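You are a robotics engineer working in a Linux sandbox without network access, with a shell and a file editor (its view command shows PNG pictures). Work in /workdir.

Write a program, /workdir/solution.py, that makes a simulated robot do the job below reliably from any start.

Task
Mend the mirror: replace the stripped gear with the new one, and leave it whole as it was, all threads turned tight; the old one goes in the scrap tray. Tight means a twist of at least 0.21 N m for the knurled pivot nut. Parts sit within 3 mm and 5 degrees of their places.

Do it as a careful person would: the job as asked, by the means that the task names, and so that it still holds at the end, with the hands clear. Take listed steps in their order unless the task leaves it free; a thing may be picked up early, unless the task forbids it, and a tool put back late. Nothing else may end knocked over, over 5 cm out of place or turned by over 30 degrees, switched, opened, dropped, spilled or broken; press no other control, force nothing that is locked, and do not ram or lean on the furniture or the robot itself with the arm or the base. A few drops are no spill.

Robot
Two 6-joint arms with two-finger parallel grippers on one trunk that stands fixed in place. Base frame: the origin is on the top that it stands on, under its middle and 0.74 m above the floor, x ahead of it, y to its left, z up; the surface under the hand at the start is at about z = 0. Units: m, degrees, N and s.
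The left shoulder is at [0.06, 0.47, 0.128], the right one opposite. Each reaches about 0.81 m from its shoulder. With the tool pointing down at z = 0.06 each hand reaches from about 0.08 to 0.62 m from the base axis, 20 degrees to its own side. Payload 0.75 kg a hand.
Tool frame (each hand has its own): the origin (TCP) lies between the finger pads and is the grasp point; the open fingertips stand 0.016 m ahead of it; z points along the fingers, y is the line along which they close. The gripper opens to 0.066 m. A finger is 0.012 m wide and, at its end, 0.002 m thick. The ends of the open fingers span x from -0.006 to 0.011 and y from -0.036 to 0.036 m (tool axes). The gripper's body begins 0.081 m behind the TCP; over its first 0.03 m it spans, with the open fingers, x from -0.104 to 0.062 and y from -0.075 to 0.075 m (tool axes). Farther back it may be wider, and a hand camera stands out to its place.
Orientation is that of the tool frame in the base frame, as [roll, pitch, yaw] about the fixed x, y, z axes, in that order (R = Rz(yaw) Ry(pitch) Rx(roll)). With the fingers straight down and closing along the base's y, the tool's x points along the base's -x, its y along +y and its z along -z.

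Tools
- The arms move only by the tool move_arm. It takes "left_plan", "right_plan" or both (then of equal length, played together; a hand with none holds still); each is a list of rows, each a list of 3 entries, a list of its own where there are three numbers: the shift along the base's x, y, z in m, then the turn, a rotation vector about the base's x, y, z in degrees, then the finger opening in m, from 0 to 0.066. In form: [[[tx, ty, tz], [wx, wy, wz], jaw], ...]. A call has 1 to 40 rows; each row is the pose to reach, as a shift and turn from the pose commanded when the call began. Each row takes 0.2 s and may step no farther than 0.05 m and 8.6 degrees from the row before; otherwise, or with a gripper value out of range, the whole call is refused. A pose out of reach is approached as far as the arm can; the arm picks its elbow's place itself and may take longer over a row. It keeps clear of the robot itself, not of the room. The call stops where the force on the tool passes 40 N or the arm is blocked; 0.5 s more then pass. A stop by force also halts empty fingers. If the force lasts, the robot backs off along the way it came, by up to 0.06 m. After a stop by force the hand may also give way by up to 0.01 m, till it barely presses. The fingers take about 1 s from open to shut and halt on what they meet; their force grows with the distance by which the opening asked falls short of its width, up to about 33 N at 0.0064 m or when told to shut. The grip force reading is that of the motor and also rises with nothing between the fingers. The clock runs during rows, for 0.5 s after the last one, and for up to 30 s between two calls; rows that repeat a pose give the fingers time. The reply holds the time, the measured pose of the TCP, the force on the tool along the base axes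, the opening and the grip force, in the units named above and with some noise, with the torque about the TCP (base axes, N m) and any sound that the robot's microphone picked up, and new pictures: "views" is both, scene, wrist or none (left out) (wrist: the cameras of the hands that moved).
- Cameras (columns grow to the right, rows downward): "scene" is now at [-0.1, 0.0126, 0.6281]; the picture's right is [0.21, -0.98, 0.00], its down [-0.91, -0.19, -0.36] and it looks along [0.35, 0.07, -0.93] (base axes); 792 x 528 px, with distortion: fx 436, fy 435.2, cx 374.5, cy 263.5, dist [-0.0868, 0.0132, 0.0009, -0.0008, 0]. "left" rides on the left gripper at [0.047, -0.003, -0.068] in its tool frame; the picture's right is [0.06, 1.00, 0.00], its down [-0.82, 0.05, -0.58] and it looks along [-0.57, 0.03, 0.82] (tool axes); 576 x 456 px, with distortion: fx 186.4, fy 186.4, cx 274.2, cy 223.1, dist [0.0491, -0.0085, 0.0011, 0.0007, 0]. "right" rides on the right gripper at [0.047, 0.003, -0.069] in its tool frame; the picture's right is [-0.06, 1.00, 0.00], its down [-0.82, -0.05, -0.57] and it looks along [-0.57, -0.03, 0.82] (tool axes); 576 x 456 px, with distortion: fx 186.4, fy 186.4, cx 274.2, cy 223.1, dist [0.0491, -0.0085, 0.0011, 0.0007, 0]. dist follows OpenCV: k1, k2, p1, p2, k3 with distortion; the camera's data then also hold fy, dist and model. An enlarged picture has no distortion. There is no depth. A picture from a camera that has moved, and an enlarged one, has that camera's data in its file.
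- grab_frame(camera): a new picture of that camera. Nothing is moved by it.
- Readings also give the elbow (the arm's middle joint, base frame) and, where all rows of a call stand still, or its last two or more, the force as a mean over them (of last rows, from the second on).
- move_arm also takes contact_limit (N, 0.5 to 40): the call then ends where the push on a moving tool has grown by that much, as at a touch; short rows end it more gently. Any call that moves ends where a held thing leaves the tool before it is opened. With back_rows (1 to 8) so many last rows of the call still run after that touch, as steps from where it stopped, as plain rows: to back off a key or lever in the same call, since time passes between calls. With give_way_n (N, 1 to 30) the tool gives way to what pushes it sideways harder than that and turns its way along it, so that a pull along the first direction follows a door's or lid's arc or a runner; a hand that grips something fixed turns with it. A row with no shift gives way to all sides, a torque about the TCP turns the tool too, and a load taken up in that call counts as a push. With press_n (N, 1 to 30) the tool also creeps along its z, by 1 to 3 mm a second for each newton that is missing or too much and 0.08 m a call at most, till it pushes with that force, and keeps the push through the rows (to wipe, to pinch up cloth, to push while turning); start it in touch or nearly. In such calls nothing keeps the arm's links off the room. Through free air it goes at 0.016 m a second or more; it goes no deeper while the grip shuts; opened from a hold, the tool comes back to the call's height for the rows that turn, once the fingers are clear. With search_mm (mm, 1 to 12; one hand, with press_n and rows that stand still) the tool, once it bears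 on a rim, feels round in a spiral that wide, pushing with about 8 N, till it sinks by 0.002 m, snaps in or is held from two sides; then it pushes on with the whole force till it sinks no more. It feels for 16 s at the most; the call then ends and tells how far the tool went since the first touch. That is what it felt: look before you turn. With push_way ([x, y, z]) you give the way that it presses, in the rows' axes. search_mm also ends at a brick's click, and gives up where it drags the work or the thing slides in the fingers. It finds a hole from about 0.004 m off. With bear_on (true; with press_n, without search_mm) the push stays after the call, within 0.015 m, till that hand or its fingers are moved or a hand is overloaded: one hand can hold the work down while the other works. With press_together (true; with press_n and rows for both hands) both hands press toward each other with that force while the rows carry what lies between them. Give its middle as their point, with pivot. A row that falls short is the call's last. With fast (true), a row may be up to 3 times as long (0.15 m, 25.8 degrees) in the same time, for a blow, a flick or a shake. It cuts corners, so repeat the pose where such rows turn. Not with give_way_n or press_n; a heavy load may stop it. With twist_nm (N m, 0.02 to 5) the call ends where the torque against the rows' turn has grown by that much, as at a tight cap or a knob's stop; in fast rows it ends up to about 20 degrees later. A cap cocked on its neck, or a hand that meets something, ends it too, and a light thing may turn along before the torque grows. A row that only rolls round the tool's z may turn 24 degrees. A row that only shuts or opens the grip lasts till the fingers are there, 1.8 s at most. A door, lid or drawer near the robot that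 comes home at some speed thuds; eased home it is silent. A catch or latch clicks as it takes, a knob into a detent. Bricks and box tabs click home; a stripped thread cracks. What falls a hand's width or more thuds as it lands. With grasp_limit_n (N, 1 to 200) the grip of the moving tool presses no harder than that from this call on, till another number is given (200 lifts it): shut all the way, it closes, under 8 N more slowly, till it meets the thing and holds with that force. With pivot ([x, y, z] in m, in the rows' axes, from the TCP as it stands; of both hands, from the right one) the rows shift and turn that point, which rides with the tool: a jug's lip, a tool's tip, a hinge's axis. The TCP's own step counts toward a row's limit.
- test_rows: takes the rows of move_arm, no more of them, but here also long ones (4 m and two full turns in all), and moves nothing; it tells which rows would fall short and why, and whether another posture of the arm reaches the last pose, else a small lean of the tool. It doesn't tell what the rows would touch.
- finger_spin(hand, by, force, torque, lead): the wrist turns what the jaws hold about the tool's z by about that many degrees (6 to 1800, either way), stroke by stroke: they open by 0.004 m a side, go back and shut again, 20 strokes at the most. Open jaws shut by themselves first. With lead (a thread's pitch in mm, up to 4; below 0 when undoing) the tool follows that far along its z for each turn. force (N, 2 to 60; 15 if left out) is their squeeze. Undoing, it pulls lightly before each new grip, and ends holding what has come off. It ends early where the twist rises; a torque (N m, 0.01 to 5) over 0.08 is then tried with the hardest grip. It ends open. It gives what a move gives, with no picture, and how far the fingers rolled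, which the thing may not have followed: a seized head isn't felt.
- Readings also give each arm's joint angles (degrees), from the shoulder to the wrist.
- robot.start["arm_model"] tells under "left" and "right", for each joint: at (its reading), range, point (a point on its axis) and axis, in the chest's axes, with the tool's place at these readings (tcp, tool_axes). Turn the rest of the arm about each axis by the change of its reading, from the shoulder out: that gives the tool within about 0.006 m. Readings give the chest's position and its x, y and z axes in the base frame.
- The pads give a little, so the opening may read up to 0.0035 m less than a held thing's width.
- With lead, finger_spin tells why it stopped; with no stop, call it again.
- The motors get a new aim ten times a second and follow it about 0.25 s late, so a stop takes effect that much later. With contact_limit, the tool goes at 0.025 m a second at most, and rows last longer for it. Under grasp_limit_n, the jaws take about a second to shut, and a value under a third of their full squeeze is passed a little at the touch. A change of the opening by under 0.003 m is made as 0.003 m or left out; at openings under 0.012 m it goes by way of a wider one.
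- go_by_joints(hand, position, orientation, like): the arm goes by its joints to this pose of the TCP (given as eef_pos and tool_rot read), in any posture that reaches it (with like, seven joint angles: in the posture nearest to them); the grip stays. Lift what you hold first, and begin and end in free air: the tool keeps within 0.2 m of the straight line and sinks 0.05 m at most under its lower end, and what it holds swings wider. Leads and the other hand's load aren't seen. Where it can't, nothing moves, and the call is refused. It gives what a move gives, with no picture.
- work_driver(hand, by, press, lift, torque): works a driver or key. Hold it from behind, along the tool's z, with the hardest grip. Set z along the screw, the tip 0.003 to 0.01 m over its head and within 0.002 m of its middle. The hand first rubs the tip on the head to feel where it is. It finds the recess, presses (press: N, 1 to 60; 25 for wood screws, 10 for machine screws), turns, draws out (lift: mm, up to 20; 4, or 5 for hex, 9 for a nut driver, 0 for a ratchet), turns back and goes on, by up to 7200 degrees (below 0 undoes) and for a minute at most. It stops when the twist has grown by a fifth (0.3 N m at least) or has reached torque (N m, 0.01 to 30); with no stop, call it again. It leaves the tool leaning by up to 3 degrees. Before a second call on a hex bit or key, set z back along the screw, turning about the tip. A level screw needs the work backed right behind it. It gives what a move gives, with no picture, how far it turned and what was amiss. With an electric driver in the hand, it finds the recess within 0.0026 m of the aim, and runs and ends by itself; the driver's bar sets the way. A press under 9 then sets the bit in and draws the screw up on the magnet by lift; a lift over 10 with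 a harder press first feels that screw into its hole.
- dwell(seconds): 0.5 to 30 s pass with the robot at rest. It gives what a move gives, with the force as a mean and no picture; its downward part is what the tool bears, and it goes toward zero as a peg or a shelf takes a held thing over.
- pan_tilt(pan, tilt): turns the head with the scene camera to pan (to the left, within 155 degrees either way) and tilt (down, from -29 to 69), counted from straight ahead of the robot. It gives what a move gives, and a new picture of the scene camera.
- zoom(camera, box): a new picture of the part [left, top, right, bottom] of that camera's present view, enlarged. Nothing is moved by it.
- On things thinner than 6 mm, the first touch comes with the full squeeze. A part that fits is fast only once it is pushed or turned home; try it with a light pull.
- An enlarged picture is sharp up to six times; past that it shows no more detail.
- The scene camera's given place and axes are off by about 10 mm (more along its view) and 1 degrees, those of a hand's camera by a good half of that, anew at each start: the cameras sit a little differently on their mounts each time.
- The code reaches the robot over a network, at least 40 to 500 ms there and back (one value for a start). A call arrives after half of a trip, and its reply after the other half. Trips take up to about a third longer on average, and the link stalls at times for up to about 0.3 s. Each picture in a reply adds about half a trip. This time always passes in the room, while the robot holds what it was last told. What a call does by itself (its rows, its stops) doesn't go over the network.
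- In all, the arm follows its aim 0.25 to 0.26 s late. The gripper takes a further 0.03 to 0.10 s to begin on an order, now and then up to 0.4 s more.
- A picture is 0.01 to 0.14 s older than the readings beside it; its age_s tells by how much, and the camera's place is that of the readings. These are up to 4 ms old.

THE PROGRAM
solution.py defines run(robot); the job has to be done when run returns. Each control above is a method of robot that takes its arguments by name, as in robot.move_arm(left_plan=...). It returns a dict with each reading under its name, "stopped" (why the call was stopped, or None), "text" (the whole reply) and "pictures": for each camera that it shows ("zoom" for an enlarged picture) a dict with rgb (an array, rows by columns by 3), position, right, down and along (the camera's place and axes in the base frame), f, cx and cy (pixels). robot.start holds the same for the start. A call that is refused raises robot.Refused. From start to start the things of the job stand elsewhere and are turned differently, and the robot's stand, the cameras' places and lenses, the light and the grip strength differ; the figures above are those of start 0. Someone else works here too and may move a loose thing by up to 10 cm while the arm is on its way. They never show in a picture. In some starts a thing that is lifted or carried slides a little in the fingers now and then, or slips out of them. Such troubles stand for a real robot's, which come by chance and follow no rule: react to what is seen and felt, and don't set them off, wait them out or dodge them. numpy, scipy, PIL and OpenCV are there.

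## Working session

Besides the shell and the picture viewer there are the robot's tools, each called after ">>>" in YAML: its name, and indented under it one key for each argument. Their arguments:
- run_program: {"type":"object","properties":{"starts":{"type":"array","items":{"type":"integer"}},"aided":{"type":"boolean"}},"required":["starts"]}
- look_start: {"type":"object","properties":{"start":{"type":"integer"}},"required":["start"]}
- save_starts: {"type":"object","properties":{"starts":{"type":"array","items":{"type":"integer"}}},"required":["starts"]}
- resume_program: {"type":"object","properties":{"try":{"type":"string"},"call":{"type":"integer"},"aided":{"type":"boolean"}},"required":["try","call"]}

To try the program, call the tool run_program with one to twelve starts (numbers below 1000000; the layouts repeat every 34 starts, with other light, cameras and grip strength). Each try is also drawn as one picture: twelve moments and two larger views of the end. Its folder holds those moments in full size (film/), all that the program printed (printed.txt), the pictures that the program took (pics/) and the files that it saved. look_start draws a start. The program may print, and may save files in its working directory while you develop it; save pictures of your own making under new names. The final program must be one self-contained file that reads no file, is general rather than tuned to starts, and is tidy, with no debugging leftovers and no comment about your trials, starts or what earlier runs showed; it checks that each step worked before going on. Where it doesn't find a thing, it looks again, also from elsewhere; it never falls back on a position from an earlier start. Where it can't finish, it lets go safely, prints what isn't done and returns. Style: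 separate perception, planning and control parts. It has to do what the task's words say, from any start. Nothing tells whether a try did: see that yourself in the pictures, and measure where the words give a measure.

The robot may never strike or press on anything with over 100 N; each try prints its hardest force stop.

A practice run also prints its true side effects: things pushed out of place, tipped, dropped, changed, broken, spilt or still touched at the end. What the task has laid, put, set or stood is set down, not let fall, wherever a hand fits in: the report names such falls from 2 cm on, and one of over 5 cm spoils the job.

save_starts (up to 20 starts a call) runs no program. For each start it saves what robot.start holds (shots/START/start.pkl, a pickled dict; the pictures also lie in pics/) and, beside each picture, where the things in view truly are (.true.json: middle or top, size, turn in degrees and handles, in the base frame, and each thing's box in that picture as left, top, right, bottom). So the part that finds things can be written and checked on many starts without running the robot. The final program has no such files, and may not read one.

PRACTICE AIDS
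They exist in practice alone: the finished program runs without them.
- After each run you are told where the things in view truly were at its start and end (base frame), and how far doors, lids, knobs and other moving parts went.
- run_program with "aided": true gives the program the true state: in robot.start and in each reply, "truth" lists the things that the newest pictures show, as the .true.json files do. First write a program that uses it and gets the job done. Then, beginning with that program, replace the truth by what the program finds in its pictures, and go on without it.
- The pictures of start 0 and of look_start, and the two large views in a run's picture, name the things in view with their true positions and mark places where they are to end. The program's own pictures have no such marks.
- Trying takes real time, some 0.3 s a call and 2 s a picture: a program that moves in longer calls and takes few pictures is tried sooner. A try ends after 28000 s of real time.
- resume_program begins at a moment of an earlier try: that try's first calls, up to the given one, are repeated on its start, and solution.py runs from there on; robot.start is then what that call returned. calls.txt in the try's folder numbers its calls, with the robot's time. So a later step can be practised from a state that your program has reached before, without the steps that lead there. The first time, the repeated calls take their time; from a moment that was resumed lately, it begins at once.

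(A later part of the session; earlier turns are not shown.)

View /tmp/m.png

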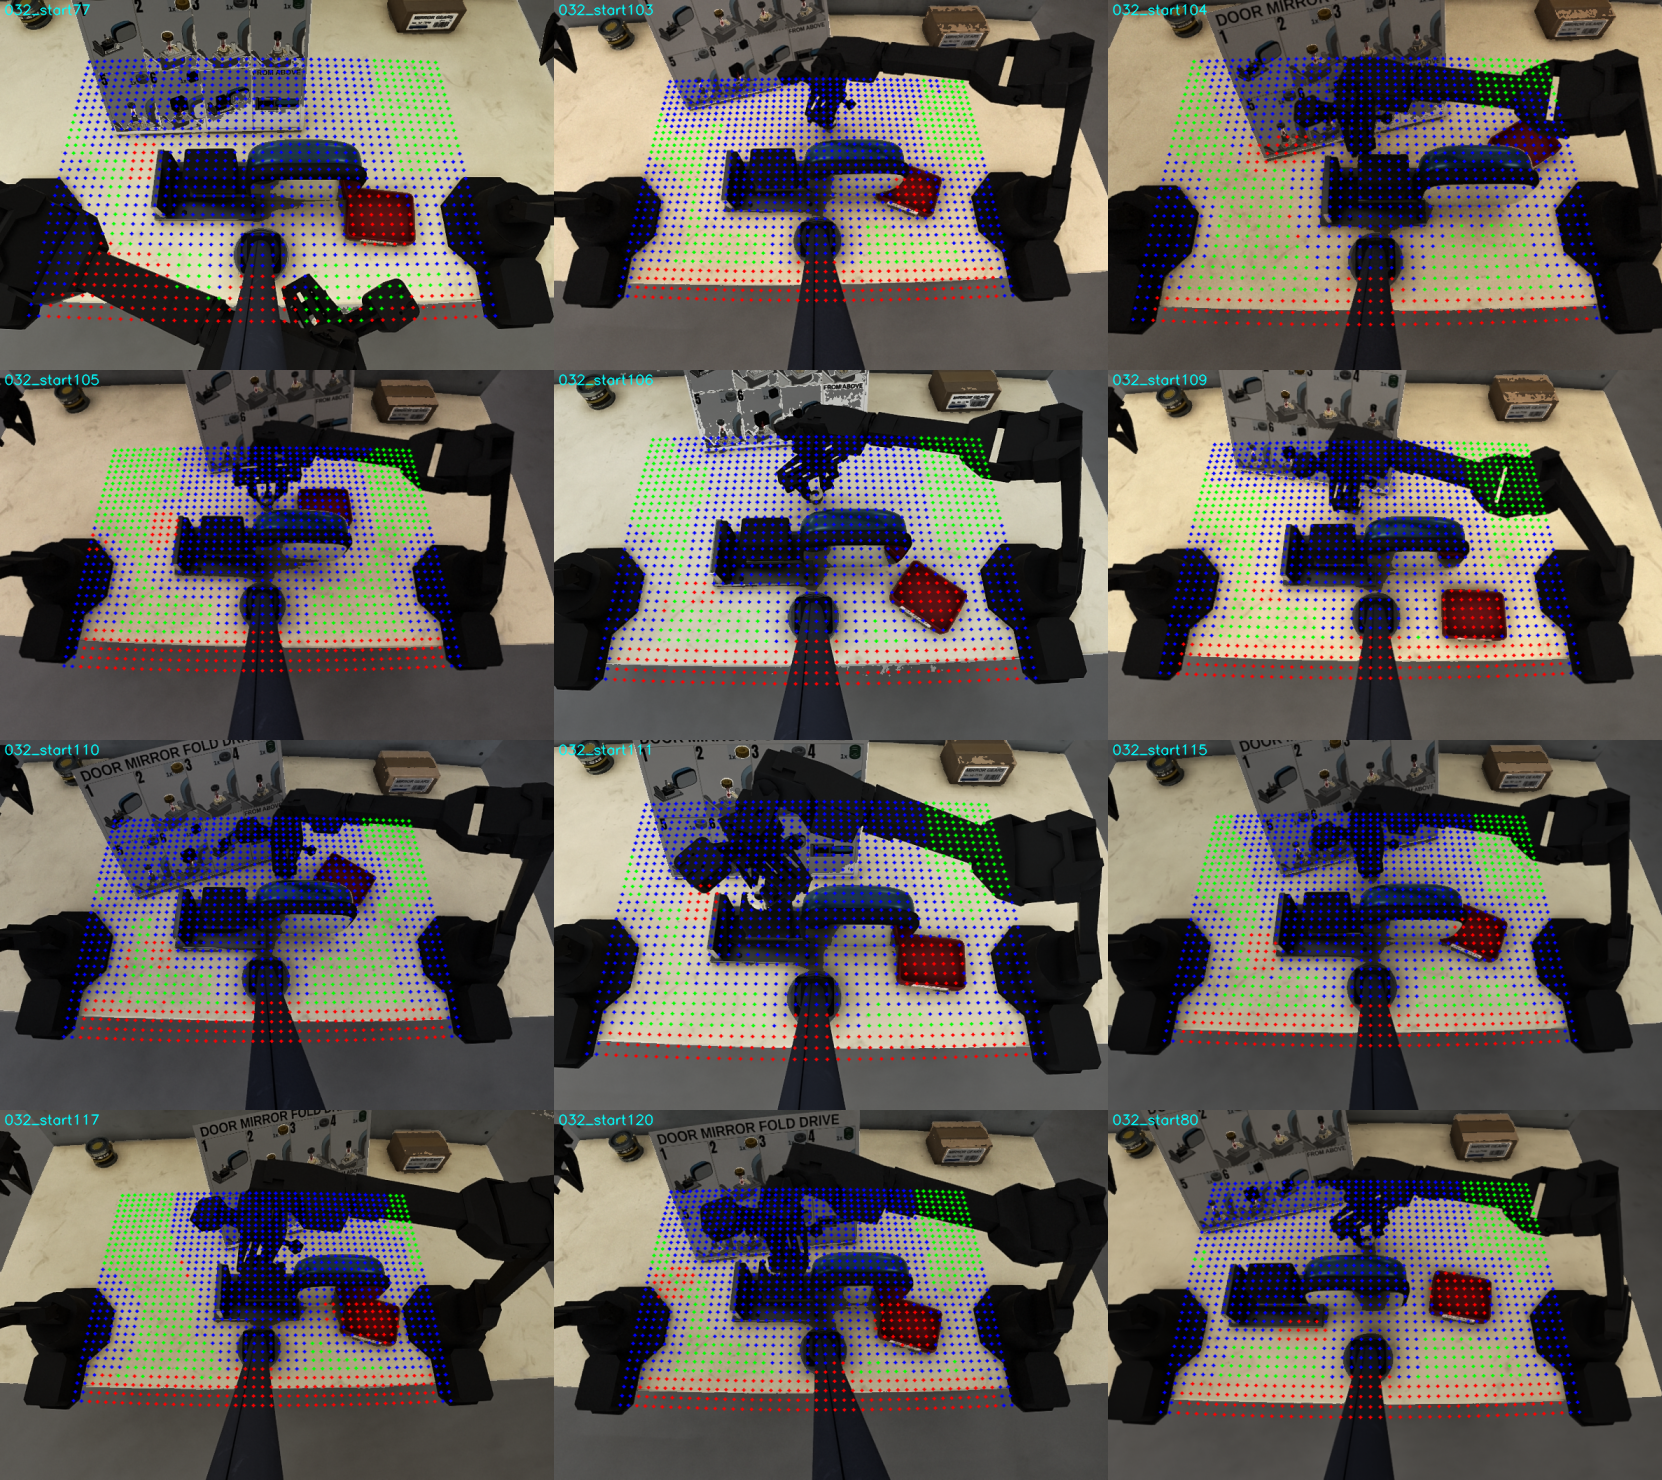

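```bash
cd /workdir && wc -l src/*.py && cat build.sh
```

```text
   312 src/a_base.py
   154 src/b_things.py
   241 src/c1_edges.py
   253 src/c2_models.py
   142 src/c3_scene.py
    62 src/d1_paths.py
   317 src/d2_plans.py
   197 src/e1_arm.py
   164 src/e2_hand.py
   164 src/f1_lookout.py
   165 src/f2_porter.py
   203 src/f3_fitter.py
   138 src/g_repair.py
  2512 total
#!/bin/sh
# usage: build.sh [extra dev files...]  -> solution.py
cat src/*.py "$@" > solution.py
```

```bash
cd /workdir && cat src/a_base.py src/b_things.py src/c1_edges.py
```

```text
"""Replace the stripped gear in a door mirror's fold drive.

The drive is a stack on a post (gear, thrust ring, spring, knurled nut) under a cover.
The arm on the post's side takes the stack apart and builds it up again with the new
gear; the old gear goes to the scrap tray, by way of the other arm where that is needed.

Parts of this file: geometry, the things, perception, planning, control, the job.
Units are metres, radians and newtons. Poses are 4 x 4 matrices.
"""
from contextlib import suppress
from copy import copy
from dataclasses import dataclass
from functools import partial
from itertools import product

import cv2
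import numpy as np
from scipy import ndimage
from scipy.optimize import least_squares
from scipy.spatial import Delaunay
from scipy.spatial.transform import Rotation


class Trouble(Exception):
    """A step could not be done."""


# ======================================================================================
# Geometry
# ======================================================================================

DEG = np.pi / 180
UP = np.array([0.0, 0.0, 1.0])


def turn(vector):
    """Rotation matrix of a rotation vector."""
    return cv2.Rodrigues(np.array(vector, float))[0]


def turn_vector(matrix):
    return Rotation.from_matrix(matrix).as_rotvec()


def about_z(angle):
    c, s = np.cos(angle), np.sin(angle)
    return np.array([[c, -s, 0], [s, c, 0], [0, 0, 1]])


def about_y(angle):
    c, s = np.cos(angle), np.sin(angle)
    return np.array([[c, 0, s], [0, 1, 0], [-s, 0, c]])


def pose(position=(0, 0, 0), axes=None):
    result = np.eye(4)
    result[:3, 3] = position
    if axes is not None:
        result[:3, :3] = axes
    return result


def inverse(frame):
    return pose(-frame[:3, :3].T @ frame[:3, 3], frame[:3, :3].T)


def place(frame, points):
    """Points given in a frame, seen from outside it."""
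    return np.asarray(points, float) @ frame[:3, :3].T + frame[:3, 3]


def shifted(frame, shift):
    return pose(shift) @ frame


def raised(frame, height):
    return shifted(frame, height * UP)


def nudged(frame, step):
    """The frame turned about its origin by step[:3] and shifted by step[3:]."""
    return pose(frame[:3, 3] + step[3:], turn(step[:3]) @ frame[:3, :3])


def spun(frame, angle, pivot):
    """The frame turned about the vertical through one of its own points."""
    middle = place(frame, pivot)
    return upright(middle, angle) @ shifted(frame, -middle)


def difference(frame, other):
    """The step that nudges the other frame onto this one."""
    return np.r_[turn_vector(frame[:3, :3] @ other[:3, :3].T), frame[:3, 3] - other[:3, 3]]


def upright(position, heading=0.0):
    return pose(position, about_z(heading))


def hanging(position, heading):
    """Tool pose with the fingers straight down and the tool's x along the heading."""
    return pose(position, about_z(heading) @ np.diag([1.0, -1.0, -1.0]))


def heading_of(frame):
    return np.arctan2(frame[1, 0], frame[0, 0])


def levelled(frame):
    """The frame stood upright on the table."""
    return upright(frame[:3, 3] * [1, 1, 0], heading_of(frame))


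def tilt_of(frame):
    """Angle between the frame's z axis and the vertical, up or down."""
    return np.arccos(min(1.0, abs(frame[2, 2])))


def is_upright(frame):
    return frame[2, 2] > 0.7


def plumb_axis(frame):
    """Which of the frame's axes is nearest to the vertical, and whether it points up (1) or down (-1)."""
    axis = int(np.argmax(abs(frame[2, :3])))
    return axis, np.sign(frame[2, axis])


def squared(frame):
    """The frame's axes, turned the least that makes one of them vertical."""
    axis, side = plumb_axis(frame)
    nearest = side * frame[:3, axis]
    return turn(unit(np.cross(nearest, UP)) * np.arccos(min(1.0, nearest[2]))) @ frame[:3, :3]


def unit(vectors):
    return vectors / np.maximum(np.linalg.norm(vectors, axis=-1, keepdims=True), 1e-12)


def length(vector):
    return float(np.linalg.norm(vector))


def grid(*axes):
    return np.stack(np.meshgrid(*axes, indexing="ij"), -1).reshape(-1, len(axes))


def rounded(points, radius):
    """Points on a ball round each of these points."""
    return (np.asarray(points)[:, None] + radius * unit(grid(*[[-1.0, 0.0, 1.0]] * 3))).reshape(-1, 3)


class Kinematics:
    """One arm's chain: base, shoulder, elbow, forearm roll, wrist pitch, tool roll."""

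    UPPER_ARM, FOREARM, HAND, CRANK = 0.3059, 0.300, 0.1997, 11.25 * DEG
    LOW = np.array([-170, -100, 20, -170, 12, -170]) * DEG
    HIGH = np.array([170, 68, 172, 170, 123, 170]) * DEG

    def __init__(self, side):
        self.shoulder = np.array([0.06, 0.47 * side, 0.128])

    def links(self, joints):
        """The elbow, the wrist and the tool's pose at these joint angles."""
        base = about_z(joints[0])
        forearm = base @ about_y(joints[1] + joints[2])
        axes = forearm @ about_z(joints[3]) @ about_y(joints[4]) @ about_z(joints[5])
        elbow = self.shoulder + self.UPPER_ARM * (base @ about_y(joints[1] + self.CRANK))[:, 2]
        wrist = elbow + self.FOREARM * forearm[:, 2]
        return elbow, wrist, pose(wrist + self.HAND * axes[:, 2], axes)

    def tool(self, joints):
        return self.links(joints)[2]

    def joints(self, tool):
        """Joint angles for a tool pose, elbow up; the arm is stretched if it is too far."""
        upper, fore = self.UPPER_ARM, self.FOREARM
        wrist = tool[:3, 3] - self.HAND * tool[:3, 2] - self.shoulder
        bend = np.arccos(np.clip((wrist @ wrist - upper**2 - fore**2) / (2 * upper * fore), -1, 1))
        lean = (np.arctan2(np.hypot(*wrist[:2]), wrist[2])
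                - np.arctan2(fore * np.sin(bend), upper + fore * np.cos(bend)))
        base = np.arctan2(wrist[1], wrist[0])
        rest = (about_z(base) @ about_y(lean + bend)).T @ tool[:3, :3]
        return np.array([base, lean - self.CRANK, bend + self.CRANK,
                         np.arctan2(rest[1, 2], rest[0, 2]), np.arccos(np.clip(rest[2, 2], -1, 1)),
                         np.arctan2(rest[2, 1], -rest[2, 0])])

    def allows(self, joints):
        return bool(np.all(joints > self.LOW) and np.all(joints < self.HIGH))


class Solid:
    """A box, or an upright cylinder, about the origin of its frame."""

    def __init__(self, frame, half, round_=False, bevel=0.0):
        self.frame, self.half, self.round, self.bevel = frame, np.array(half, float), round_, bevel

    @classmethod
    def box(cls, low, high, bevel=0.0):
        low, high = np.array(low, float), np.array(high, float)
        return cls(pose((low + high) / 2), (high - low) / 2, bevel=bevel)

    @classmethod
    def drum(cls, x, y, radius, bottom, top):
        return cls(pose([x, y, (bottom + top) / 2]), [radius, radius, (top - bottom) / 2], True)

    def moved(self, frame):
        return Solid(frame @ self.frame, self.half, self.round, self.bevel)

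    def grown(self, margin):
        return Solid(self.frame, self.half + margin, self.round, self.bevel)

    @property
    def top(self):
        return self.frame[2, 3] + abs(self.frame[2, :3]) @ self.half

    @property
    def corners(self):
        """Points whose convex hull is the solid."""
        if self.round:
            ends = [circle(self.half[0], height, 16)[:, :3] for height in (-self.half[2], self.half[2])]
            return place(self.frame, np.vstack(ends))
        core = grid(*np.c_[self.bevel - self.half, self.half - self.bevel])
        return place(self.frame, rounded(core, self.bevel))

    def distance(self, points):
        """Distance of each point from the surface, below zero inside."""
        local = (points - self.frame[:3, 3]) @ self.frame[:3, :3]
        if self.round:
            over = np.stack([np.hypot(local[..., 0], local[..., 1]), abs(local[..., 2])], -1)
            over = over - self.half[1:]
        else:
            over = abs(local) - self.half + self.bevel
        outside = np.linalg.norm(np.maximum(over, 0), axis=-1)
        return outside + np.minimum(over.max(-1), 0) - self.bevel

    def hides(self, eye, points, slack=0.0012):
        """Whether the solid stands between the eye and each point."""
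        start = place(inverse(self.frame), eye)
        way = (points - eye) @ self.frame[:3, :3]
        way = np.where(abs(way) < 1e-9, 1e-9, way)
        near, far = (-self.half - start) / way, (self.half - start) / way
        enter, leave = np.minimum(near, far).max(1), np.maximum(near, far).min(1)
        if self.round:
            a, b = (way[:, :2] ** 2).sum(1), way[:, :2] @ start[:2]
            root = np.sqrt(np.maximum(b * b - a * (start[:2] @ start[:2] - self.half[0] ** 2), 0))
            enter, leave = np.maximum(enter, (-b - root) / a), np.minimum(leave, (-b + root) / a)
        return (enter < np.minimum(leave, 1 - slack / np.linalg.norm(way, axis=1))) & (leave > 0)


# An outline is an array with one row per edge sample: the point, the edge's direction
# and a shade. Seen along the edge from the camera's side, shade 1 means darker on the
# left, -1 darker on the right, and 0 that it may be either.

def segment(start, end, count, shade=0):
    start, end = np.array(start, float), np.array(end, float)
    share = (np.arange(count)[:, None] + 0.5) / count
    return np.c_[start + share * (end - start), np.tile(unit(end - start), (count, 1)),
                 np.full(count, shade)]


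def circle(radius, height, count, shade=0, middle=(0.0, 0.0)):
    angle = np.arange(count) * 2 * np.pi / count
    cos, sin, flat = np.cos(angle), np.sin(angle), np.zeros(count)
    return np.c_[middle[0] + radius * cos, middle[1] + radius * sin, flat + height,
                 -sin, cos, flat, flat + shade]


def polygon(corners, spacing, shade=0, trim=0.0):
    """The sides of a closed polygon, leaving out a length at each corner."""
    corners = np.array(corners, float)
    sides = []
    for start, end in zip(corners, np.roll(corners, -1, 0)):
        cut = trim * unit(end - start)
        count = max(1, round((length(end - start) - 2 * trim) / spacing))
        sides.append(segment(start + cut, end - cut, count, shade))
    return np.vstack(sides)


def rectangle(x0, x1, half_y, height, spacing, shade=0, trim=0.0):
    corners = [(x0, -half_y, height), (x1, -half_y, height), (x1, half_y, height), (x0, half_y, height)]
    return polygon(corners, spacing, shade, trim)


def moved_outline(frame, outline):
    return np.c_[place(frame, outline[:, :3]), outline[:, 3:6] @ frame[:3, :3].T, outline[:, 6]]


def box_outline(box, eye, spacing, shade=1, creases=False):
    """The silhouette of a box with rounded edges, and its creases if they are wanted."""
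    viewer, core, edges = place(inverse(box.frame), eye), box.half - box.bevel, []
    for along, first, second in ((0, 1, 2), (1, 2, 0), (2, 0, 1)):
        for signs in ((1, 1), (1, -1), (-1, 1), (-1, -1)):
            corner, run = np.zeros(3), np.zeros(3)
            corner[[first, second]], run[along] = core[[first, second]] * signs, core[along]
            facing = viewer[[first, second]] * signs > box.half[[first, second]]
            count = max(1, round(2 * core[along] / spacing))
            if facing[0] != facing[1]:
                outward = unit(np.cross(run, viewer - corner))
                if outward @ corner < 0:
                    outward, run = -outward, -run
                corner = corner + box.bevel * outward
                edges.append(segment(corner - run, corner + run, count, shade))
            elif facing[0] and creases:
                edges.append(segment(corner - run, corner + run, max(1, count // 2)))
    return moved_outline(box.frame, np.vstack(edges))


def unhidden(outline, eye, solids):
    hidden = np.any([solid.hides(eye, outline[:, :3]) for solid in solids], 0)
    return outline[~hidden]


# ======================================================================================
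# The things
# ======================================================================================

# The fingers, in the tool frame. They taper toward their tips, which touch first.
WIDE_OPEN = 0.066
TIP_AHEAD, TIP_NEAR, TIP_FAR, TIP_THICKNESS = 0.016, 0.0087, -0.0011, 0.0019
FINGER_BACK = np.array([-0.362, 0.1016, -1.0])
FINGER_RIDGE = np.array([0.2024, 0.44, -1.0])


def finger_corners(gap, depth):
    """Corners of the cross-section of the finger on the +y side, this far behind its tip."""
    far, inner = TIP_FAR + depth * FINGER_BACK[0], gap / 2 + depth * FINGER_BACK[1]
    near, outer = TIP_NEAR + depth * FINGER_RIDGE[0], gap / 2 + TIP_THICKNESS + depth * FINGER_RIDGE[1]
    return np.array([[x, y, TIP_AHEAD - depth] for x in (far, near) for y in (inner, outer)])


def hand_points(gap):
    """Points on the fingers, the gripper's body and the camera."""
    fingers = [finger_corners(gap, depth) * [1, side, 1] for side in (-1, 1) for depth in np.arange(0, 0.09, 0.008)]
    back = [-0.081, -0.11, -0.14]
    return np.vstack([*fingers,
                      grid([0.035, 0.066], [-0.024, 0.0, 0.024], [-0.056, -0.08]),
                      grid([-0.036, 0.0, 0.036], np.linspace(-0.076, 0.076, 7), back),
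                      grid(np.linspace(-0.104, 0.068, 8), [-0.034, 0.0, 0.034], back)])


ARM_RADIUS = 0.042
ROBOT_BODY = (Solid.drum(0.0, 0.0, 0.054, 0.0, 0.05), Solid.drum(0.0, 0.0, 0.040, 0.0, 0.11),
              Solid.drum(-0.005, 0.0, 0.032, 0.0, 0.5), Solid.drum(-0.005, 0.0, 0.032, 0.5, 0.7),
              *(Solid.drum(0.06, y, radius, 0.0, top)
                for y in (-0.47, 0.47) for radius, top in ((0.108, 0.022), (0.088, 0.06), (0.066, 0.17))),
              *(Solid.box([-0.14, y - 0.06, 0.0], [0.0, y + 0.06, 0.11]) for y in (-0.47, 0.47)))

# The scrap tray. Its frame lies on the table under its middle, x along its length.
TRAY = Solid.box([-0.065, -0.050, 0.0], [0.065, 0.050, 0.028])
TRAY_FLOOR = 0.004
TRAY_BOTTOM = Solid.box([-0.065, -0.050, 0.0], [0.065, 0.050, TRAY_FLOOR])
TRAY_WALLS = (*(Solid.box([x - 0.002, -0.050, 0.0], [x + 0.002, 0.050, 0.028]) for x in (-0.063, 0.063)),
              *(Solid.box([-0.065, y - 0.002, 0.0], [0.065, y + 0.002, 0.028]) for y in (-0.048, 0.048)))

# The board with the repair leaflet. Its frame lies under the middle of its front edge, x toward its back.
BOARD_LEAN = 28 * DEG
BOARD = (Solid.box([-0.008, -0.22, 0.0], [0.04, 0.22, 0.305]).moved(pose(axes=about_y(BOARD_LEAN))),
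         Solid.box([0.07, -0.22, 0.0], [0.20, 0.22, 0.14]))

# The mirror on its plate. Its frame lies on the table under the post, x toward the mirror's head.
PLATE = Solid.box([-0.110, -0.062, 0.0], [0.1003, 0.062, 0.011])
BRACKET = Solid.box([-0.096, -0.058, 0.011], [-0.084, 0.058, 0.078])
SAIL = Solid.box([-0.084, -0.050, 0.011], [-0.064, 0.055, 0.080])
STALK = Solid.box([-0.070, -0.032, 0.011], [0.060, 0.032, 0.052])
CARRIER = Solid.box([-0.031, -0.0291, 0.052], [0.085, 0.0291, 0.0594])
RIM = Solid.box([-0.0247, -0.0246, 0.0594], [0.0535, 0.0246, 0.0668])
MOTOR = Solid.drum(0.0413, 0.0, 0.010, 0.06, 0.096)
HEAD = Solid.box([0.070, -0.038, 0.048], [0.275, 0.040, 0.170], bevel=0.02)
< truncated lines 370-402 >
...nd its top and bottom edges."""
        if self is COVER:
            return grid(np.linspace(-0.043, 0.043, 5), [-0.028, 0.028], [0.0, self.height / 2, self.height])
        return np.vstack([circle(self.radius, height, 12)[:, :3] for height in (0.0, self.height)])

    @property
    def middle(self):
        return self.height / 2 * UP

    @property
    def phases(self):
        """The turns at which its outline has to be tried."""
        return np.arange(4) * np.pi / 2 / self.teeth if self.teeth else [0.0]

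    @property
    def opening(self):
        """How far the fingers open to pass it."""
        return min(WIDE_OPEN, 2 * self.radius + 0.018)

    @property
    def parting(self):
        """How far the fingers open to let go of it."""
        return min(WIDE_OPEN, 2 * self.radius + 0.009)

    @property
    def flip(self):
        """Its pose when it is turned over where it stands; all but the cover are the same either way up."""
        return pose(self.height * UP, np.diag([1.0, -1.0, -1.0]))

    @property
    def stances(self):
        """The axes with which it can rest, from upright to the farthest from that; flat parts fall flat."""
        if self is COVER:
            return [*(about_y(angle * DEG) for angle in (0, 90, -90, 180)), turn([np.pi / 2, 0, 0])]
        return [np.eye(3), about_y(np.pi / 2)] if self.height > 0.8 * self.radius else [np.eye(3)]

    @property
    def mounted(self):
        """Its pose in the mirror's frame."""
        return pose([0.016 if self is COVER else 0.0, 0.0, self.seat])

    def heights(self, frame):
        """How high its lowest and its highest point are at a pose."""
        heights = place(frame, self.points)[:, 2]
        return heights.min(), heights.max()

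    def resting(self, spot, axes):
        """Its pose when it rests on a spot with these axes."""
        frame = pose(spot - axes @ self.middle, axes)
        return raised(frame, spot[2] - self.heights(frame)[0])

    def is_pinched(self, grip):
        """Whether, at this pose in the tool's frame, it is held by a wall rather than across its width."""
        return self is COVER and abs(grip[1, 0]) > 0.7


OLD_GEAR = Part("stripped gear", 0.020, 0.015, 0.068, 0.005, 0.80, ((0.0091, 0.0),), 24)
NEW_GEAR = Part("new gear", 0.020, 0.015, 0.068, 0.005, 0.92, ((0.0091, 0.0),), 24)
RING = Part("thrust ring", 0.018, 0.010, 0.083, 0.003, 0.85,
            ((0.018, 0.0007), (0.0173, 0.0), (0.0095, 0.0), (0.0082, 0.001)))
SPRING = Part("pivot spring", 0.014, 0.024, 0.093, 0.011, 0.88, ((0.0138, 0.0015), (0.0108, 0.0015)))
NUT = Part("pivot nut", 0.016, 0.014, 0.1168, 0.003, 0.85,
           ((0.016, 0.0005), (0.0155, 0.0), (0.0072, 0.0), (0.0063, 0.0009)))
COVER = Part("drive cover", 0.028, 0.078, 0.0622, 0.050, 0.98)
COVER_WALL = 0.003

# ======================================================================================
# Perception
# ======================================================================================

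class Shot:
    """A picture with its lens, the camera's pose, and a mask of what is not the robot's hand."""

    def __init__(self, picture, frame=None):
        self.rgb = np.asarray(picture["rgb"])
        self.size = np.array(self.rgb.shape[1::-1])
        self.focal = np.array([picture["f"], picture.get("fy", picture["f"])], float)
        self.middle = np.array([picture["cx"], picture["cy"]], float)
        self.dist = np.array(picture.get("dist", np.zeros(5)), float)
        self.frame = self.given_frame(picture) if frame is None else frame
        self.free = np.ones(self.rgb.shape[:2], bool)
        level = max(60.0, float(np.percentile(self.rgb, 92)))
        self.tone = cv2.GaussianBlur(np.sqrt(self.rgb.astype(np.float32) / level + 0.01), (0, 0), 0.8)

    @staticmethod
    def given_frame(picture):
        left, _, right = np.linalg.svd(np.c_[picture["right"], picture["down"], picture["along"]])
        return pose(picture["position"], left @ right)

    @property
    def eye(self):
        return self.frame[:3, 3]

    def within(self, frame):
        """The same shot with its pose given in another frame."""
        shot = copy(self)
        shot.frame = inverse(frame) @ self.frame
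        return shot

    def without(self, solids, margin=0.0):
        """The same shot with these solids left out."""
        shot = copy(self)
        shot.mask_out(*(solid.grown(margin).corners for solid in solids))
        return shot

    def mask_out(self, *hulls):
        """Leave out the pixels that the convex hulls of these sets of points cover."""
        covered = np.zeros(self.free.shape, np.uint8)
        for points in hulls:
            if ((points - self.eye) @ self.frame[:3, 2]).min() > 0.005:
                corners = np.rint(np.clip(self.project(points), -3000, 3000)).astype(np.int32)
                cv2.fillConvexPoly(covered, cv2.convexHull(corners), 1)
        self.free = self.free & (cv2.dilate(covered, np.ones((7, 7), np.uint8)) == 0)

    def project(self, points):
        local = (np.asarray(points, float) - self.eye) @ self.frame[:3, :3]
        depth = np.maximum(local[..., 2], 1e-4)
        x, y = local[..., 0] / depth, local[..., 1] / depth
        if self.dist.any():
            k1, k2, p1, p2 = self.dist[:4]
            r = np.minimum(x * x + y * y, 5.0)
            gain = 1 + k1 * r + k2 * r * r
            x, y = (x * gain + 2 * p1 * x * y + p2 * (r + 2 * x * x),
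                    y * gain + 2 * p2 * x * y + p1 * (r + 2 * y * y))
        return np.stack([x, y], -1) * self.focal + self.middle

    def rays(self, pixels):
        lens = np.array([[self.focal[0], 0, self.middle[0]], [0, self.focal[1], self.middle[1]], [0, 0, 1]])
        flat = cv2.undistortPoints(np.array(pixels, float).reshape(-1, 1, 2), lens, self.dist).reshape(-1, 2)
        return np.c_[flat, np.ones(len(flat))] @ self.frame[:3, :3].T

    def on_level(self, pixels, height):
        """Where the pixels' rays meet a horizontal plane."""
        rays = self.rays(pixels)
        return self.eye + rays * ((height - self.eye[2]) / np.minimum(rays[:, 2], -1e-3))[:, None]

    def cells(self, pixels):
        """Row and column indices of pixels, held inside the picture."""
        whole = np.clip(np.rint(pixels), 0, self.size - 1).astype(int)
        return whole[..., 1], whole[..., 0]

    def shows(self, pixels, border=3):
        inside = np.all((pixels > border) & (pixels < self.size - 1 - border), -1)
        return inside & self.free[self.cells(pixels)]

    def sample(self, image, pixels):
        pixels = np.clip(pixels, -1e4, 1e4).astype(np.float32)
        return cv2.remap(image, pixels[..., 0], pixels[..., 1], cv2.INTER_LINEAR,
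                         borderMode=cv2.BORDER_REPLICATE)

    def trace(self, outline):
        """Pixels of an outline's samples, and the unit normals of its image there."""
        pixels = self.project(outline[:, :3])
        along = unit(self.project(outline[:, :3] + 1e-5 * outline[:, 3:6]) - pixels)
        return pixels, np.c_[-along[:, 1], along[:, 0]]

    def edges_near(self, pixels, normals, shades, reach):
        """For each pixel, the offset along its normal to the likeliest edge, and its strength."""
        steps = np.arange(-reach - 1, reach + 1.01, 0.5)
        along = np.c_[normals[:, 1], -normals[:, 0]]
        lines = pixels[:, None] + steps[:, None] * normals[:, None]
        profile = sum(self.sample(self.tone, lines + side * along[:, None]) for side in (-1.5, 0, 1.5)) / 3
        slope, steps = profile[:, 2:] - profile[:, :-2], steps[1:-1]
        strength = np.linalg.norm(slope, axis=2)
        strength[slope.sum(2) * shades[:, None] < 0] = 0
        peak = np.zeros(strength.shape, bool)
        peak[:, 1:-1] = (strength[:, 1:-1] >= strength[:, 2:]) & (strength[:, 1:-1] > strength[:, :-2])
        merit = np.sqrt(strength) * np.exp(-0.5 * (steps / (0.7 * reach)) ** 2) * peak
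        best = np.clip(merit.argmax(1), 1, len(steps) - 2)
        rows = np.arange(len(best))
        before, at, after = (strength[rows, best + k] for k in (-1, 0, 1))
        refine = 0.25 * (before - after) / np.minimum(before - 2 * at + after, -1e-9)
        return steps[best] + np.clip(refine, -0.5, 0.5), at * peak[rows, best]

    def slopes(self, blur):
        """Brightness gradient of the picture, softly capped, for a search that tolerates offsets."""
        grey = cv2.GaussianBlur(self.tone.mean(2), (0, 0), blur)
        slope = np.stack([cv2.Sobel(grey, cv2.CV_32F, 1, 0), cv2.Sobel(grey, cv2.CV_32F, 0, 1)], -1)
        slope *= blur / 8
        return slope / (np.linalg.norm(slope, axis=2, keepdims=True) + 0.03) * self.free[..., None]


@dataclass
class Fit:
    """A pose found in pictures; support is the share of the visible outline that lies on edges."""
    frame: np.ndarray
    support: float
    seen: int

    @property
    def merit(self):
        return self.support * self.seen / (self.seen + 20)


FAINTEST_EDGE = 0.02


def visible_edges(shot, outline_of, frame):
    """The samples of a thing's outline that the shot can show: outline, pixels and normals."""
    outline = moved_outline(frame, outline_of(place(inverse(frame), shot.eye)))
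    pixels, normals = shot.trace(outline)
    shown = shot.shows(pixels)
    return outline[shown], pixels[shown], normals[shown]


def fit_outline(views, start, spread, reaches, expected=None):
    """Refine a pose until the outlines lie on the pictures' edges.

    views holds (shot, outline_of) pairs, where outline_of gives the outline that an eye
    at some place in the thing's frame sees. spread is how far the pose may be from the
    expected one, in turn and shift; reaches are the search widths in pixels, round by round.
    """
    frame, expected = start, start if expected is None else expected
    stiffness = np.diag(np.asarray(spread, float) ** -2)
    hits = []
    for reach in reaches:
        slopes, offsets, hits = [], [], []
        for shot, outline_of in views:
            outline, pixels, normals = visible_edges(shot, outline_of, frame)
            if not len(outline):
                continue
            offset, strength = shot.edges_near(pixels, normals, outline[:, 6], reach)
            found = strength > FAINTEST_EDGE
            pull = np.stack([((shot.project(outline[:, :3] + 1e-5 * axis) - pixels) * normals).sum(1)
                             for axis in np.eye(3)], 1) / 1e-5
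            slopes.append(np.c_[np.cross(outline[:, :3] - frame[:3, 3], pull), pull][found])
            offsets.append(offset[found])
            hits.append(found & (abs(offset) < 1.2))
        if not slopes:
            return Fit(frame, 0.0, 0)
        slopes, offsets, step = np.vstack(slopes), np.concatenate(offsets), np.zeros(6)
        away = difference(frame, expected)
        for scale in np.maximum(reach * np.array([0.5, 0.35, 0.25, 0.2]), 0.5):
            weights = 1 / (1 + ((offsets - slopes @ step) / scale) ** 2) / (2 * scale) ** 2
            step = np.linalg.solve(slopes.T @ (weights[:, None] * slopes) + stiffness,
                                   slopes.T @ (weights * offsets) - stiffness @ away)
        frame = nudged(frame, step)
    hits = np.concatenate(hits)
    return Fit(frame, float(hits.mean()), len(hits))


def best_shifts(shot, outline_of, frame, shifts, count, blur=2.0, slopes=None):
    """The few shifts of a pose, far apart in the picture, at which its outline best meets edges."""
    outline = moved_outline(frame, outline_of(place(inverse(frame), shot.eye)))
    outline = outline[::max(1, len(outline) // 160)]
    normals = shot.trace(outline)[1]
    pixels = shot.project(outline[None, :, :3] + shifts[:, None])
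    slopes = shot.slopes(blur) if slopes is None else slopes
    across = (slopes[shot.cells(pixels)] * normals).sum(2)
    shown = shot.shows(pixels)
    merits = (np.where(outline[:, 6] == 0, 0.6 * abs(across), across * outline[:, 6]) * shown).sum(1)
    merits = merits / (shown.sum(1) + 0.25 * len(outline))
    probes, chosen = pixels[:, ::len(outline) // 6], []
    for _ in range(count):
        best = int(merits.argmax())
        chosen.append((float(merits[best]), shifted(frame, shifts[best])))
        merits = np.where(abs(probes - probes[best]).max((1, 2)) < 2.5 * blur, -1, merits)
    return chosen


def search_outline(shot, outline_of, guesses, within, spread, blur=2.5):
    """Fits of an outline, best first, within some distance sideways and in height of any of several guesses."""
    step = max(within[0] / 40, 0.8 * blur * length(shot.eye - guesses[0][:3, 3]) / shot.focal[0])
    across = np.arange(-within[0], within[0] + step / 2, step)
    shifts, slopes = grid(across, across, np.unique([-within[1], 0, within[1]])), shot.slopes(blur)
    starts = [start for guess in guesses for start in best_shifts(shot, outline_of, guess, shifts, 2, blur, slopes)]
    starts.sort(key=lambda start: -start[0])
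    fits = [fit_outline([(shot, outline_of)], start, spread, (10, 7, 5, 3, 2, 2)) for _, start in starts[:6]]
    return sorted(fits, key=lambda fit: -fit.merit)


# ---- The hand as its own camera sees it ----------------------------------------------

def finger_outline(gap):
    """The fingers' edges against the background, in the tool frame."""
    edges = []
    for side in (-1, 1):
        near = np.array([TIP_NEAR, side * gap / 2, TIP_AHEAD])
        far = np.array([TIP_FAR, side * gap / 2, TIP_AHEAD])
        back, ridge = FINGER_BACK * [1, side, 1], FINGER_RIDGE * [1, side, 1]
        outer = near + [0, side * TIP_THICKNESS, 0]
        edges += [segment(near - [0.001, 0, 0], far + [0.001, 0, 0], 8, side),
                  segment(far + 0.001 * back, far + 0.045 * back, 30, side),
                  segment(outer + 0.001 * ridge, outer + 0.025 * ridge, 24, -side)]
    return np.vstack(edges)


def mask_fingers(shot, tool, gap):
    slices = [np.vstack([finger_corners(gap, depth), finger_corners(gap, depth + 0.005)])
              for depth in np.arange(0, 0.061, 0.005)]
    shot.mask_out(*(place(tool, corners * [1, side, 1]) for corners in slices for side in (-1, 1)))


def find_fingers(shots, gaps):
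    """Where the tool frame truly lies, from shots whose poses are given in the supposed tool frame."""
    views = [(shot, lambda eye, gap=gap: finger_outline(gap)) for shot, gap in zip(shots, gaps)]
    across = np.arange(-0.016, 0.0161, 0.001)
    shifts = grid(across, across, np.arange(-0.028, 0.0281, 0.002)) @ shots[0].frame[:3, :3].T
    starts = [start for view in views for _, start in best_shifts(*view, np.eye(4), shifts, 4, blur=3.0)]
    best = Fit(np.eye(4), 0.0, 0)
    for _ in range(3):
        fits = [fit_outline(views, start, [0.012] * 3 + [0.01] * 3, (14, 10, 7, 5, 3, 2, 2), np.eye(4))
                for start in starts]
        best = max([best, *fits], key=lambda fit: fit.support)
        starts = [shifted(best.frame, step) for step in 0.003 * np.vstack([np.eye(3), -np.eye(3)])]
    return best
```

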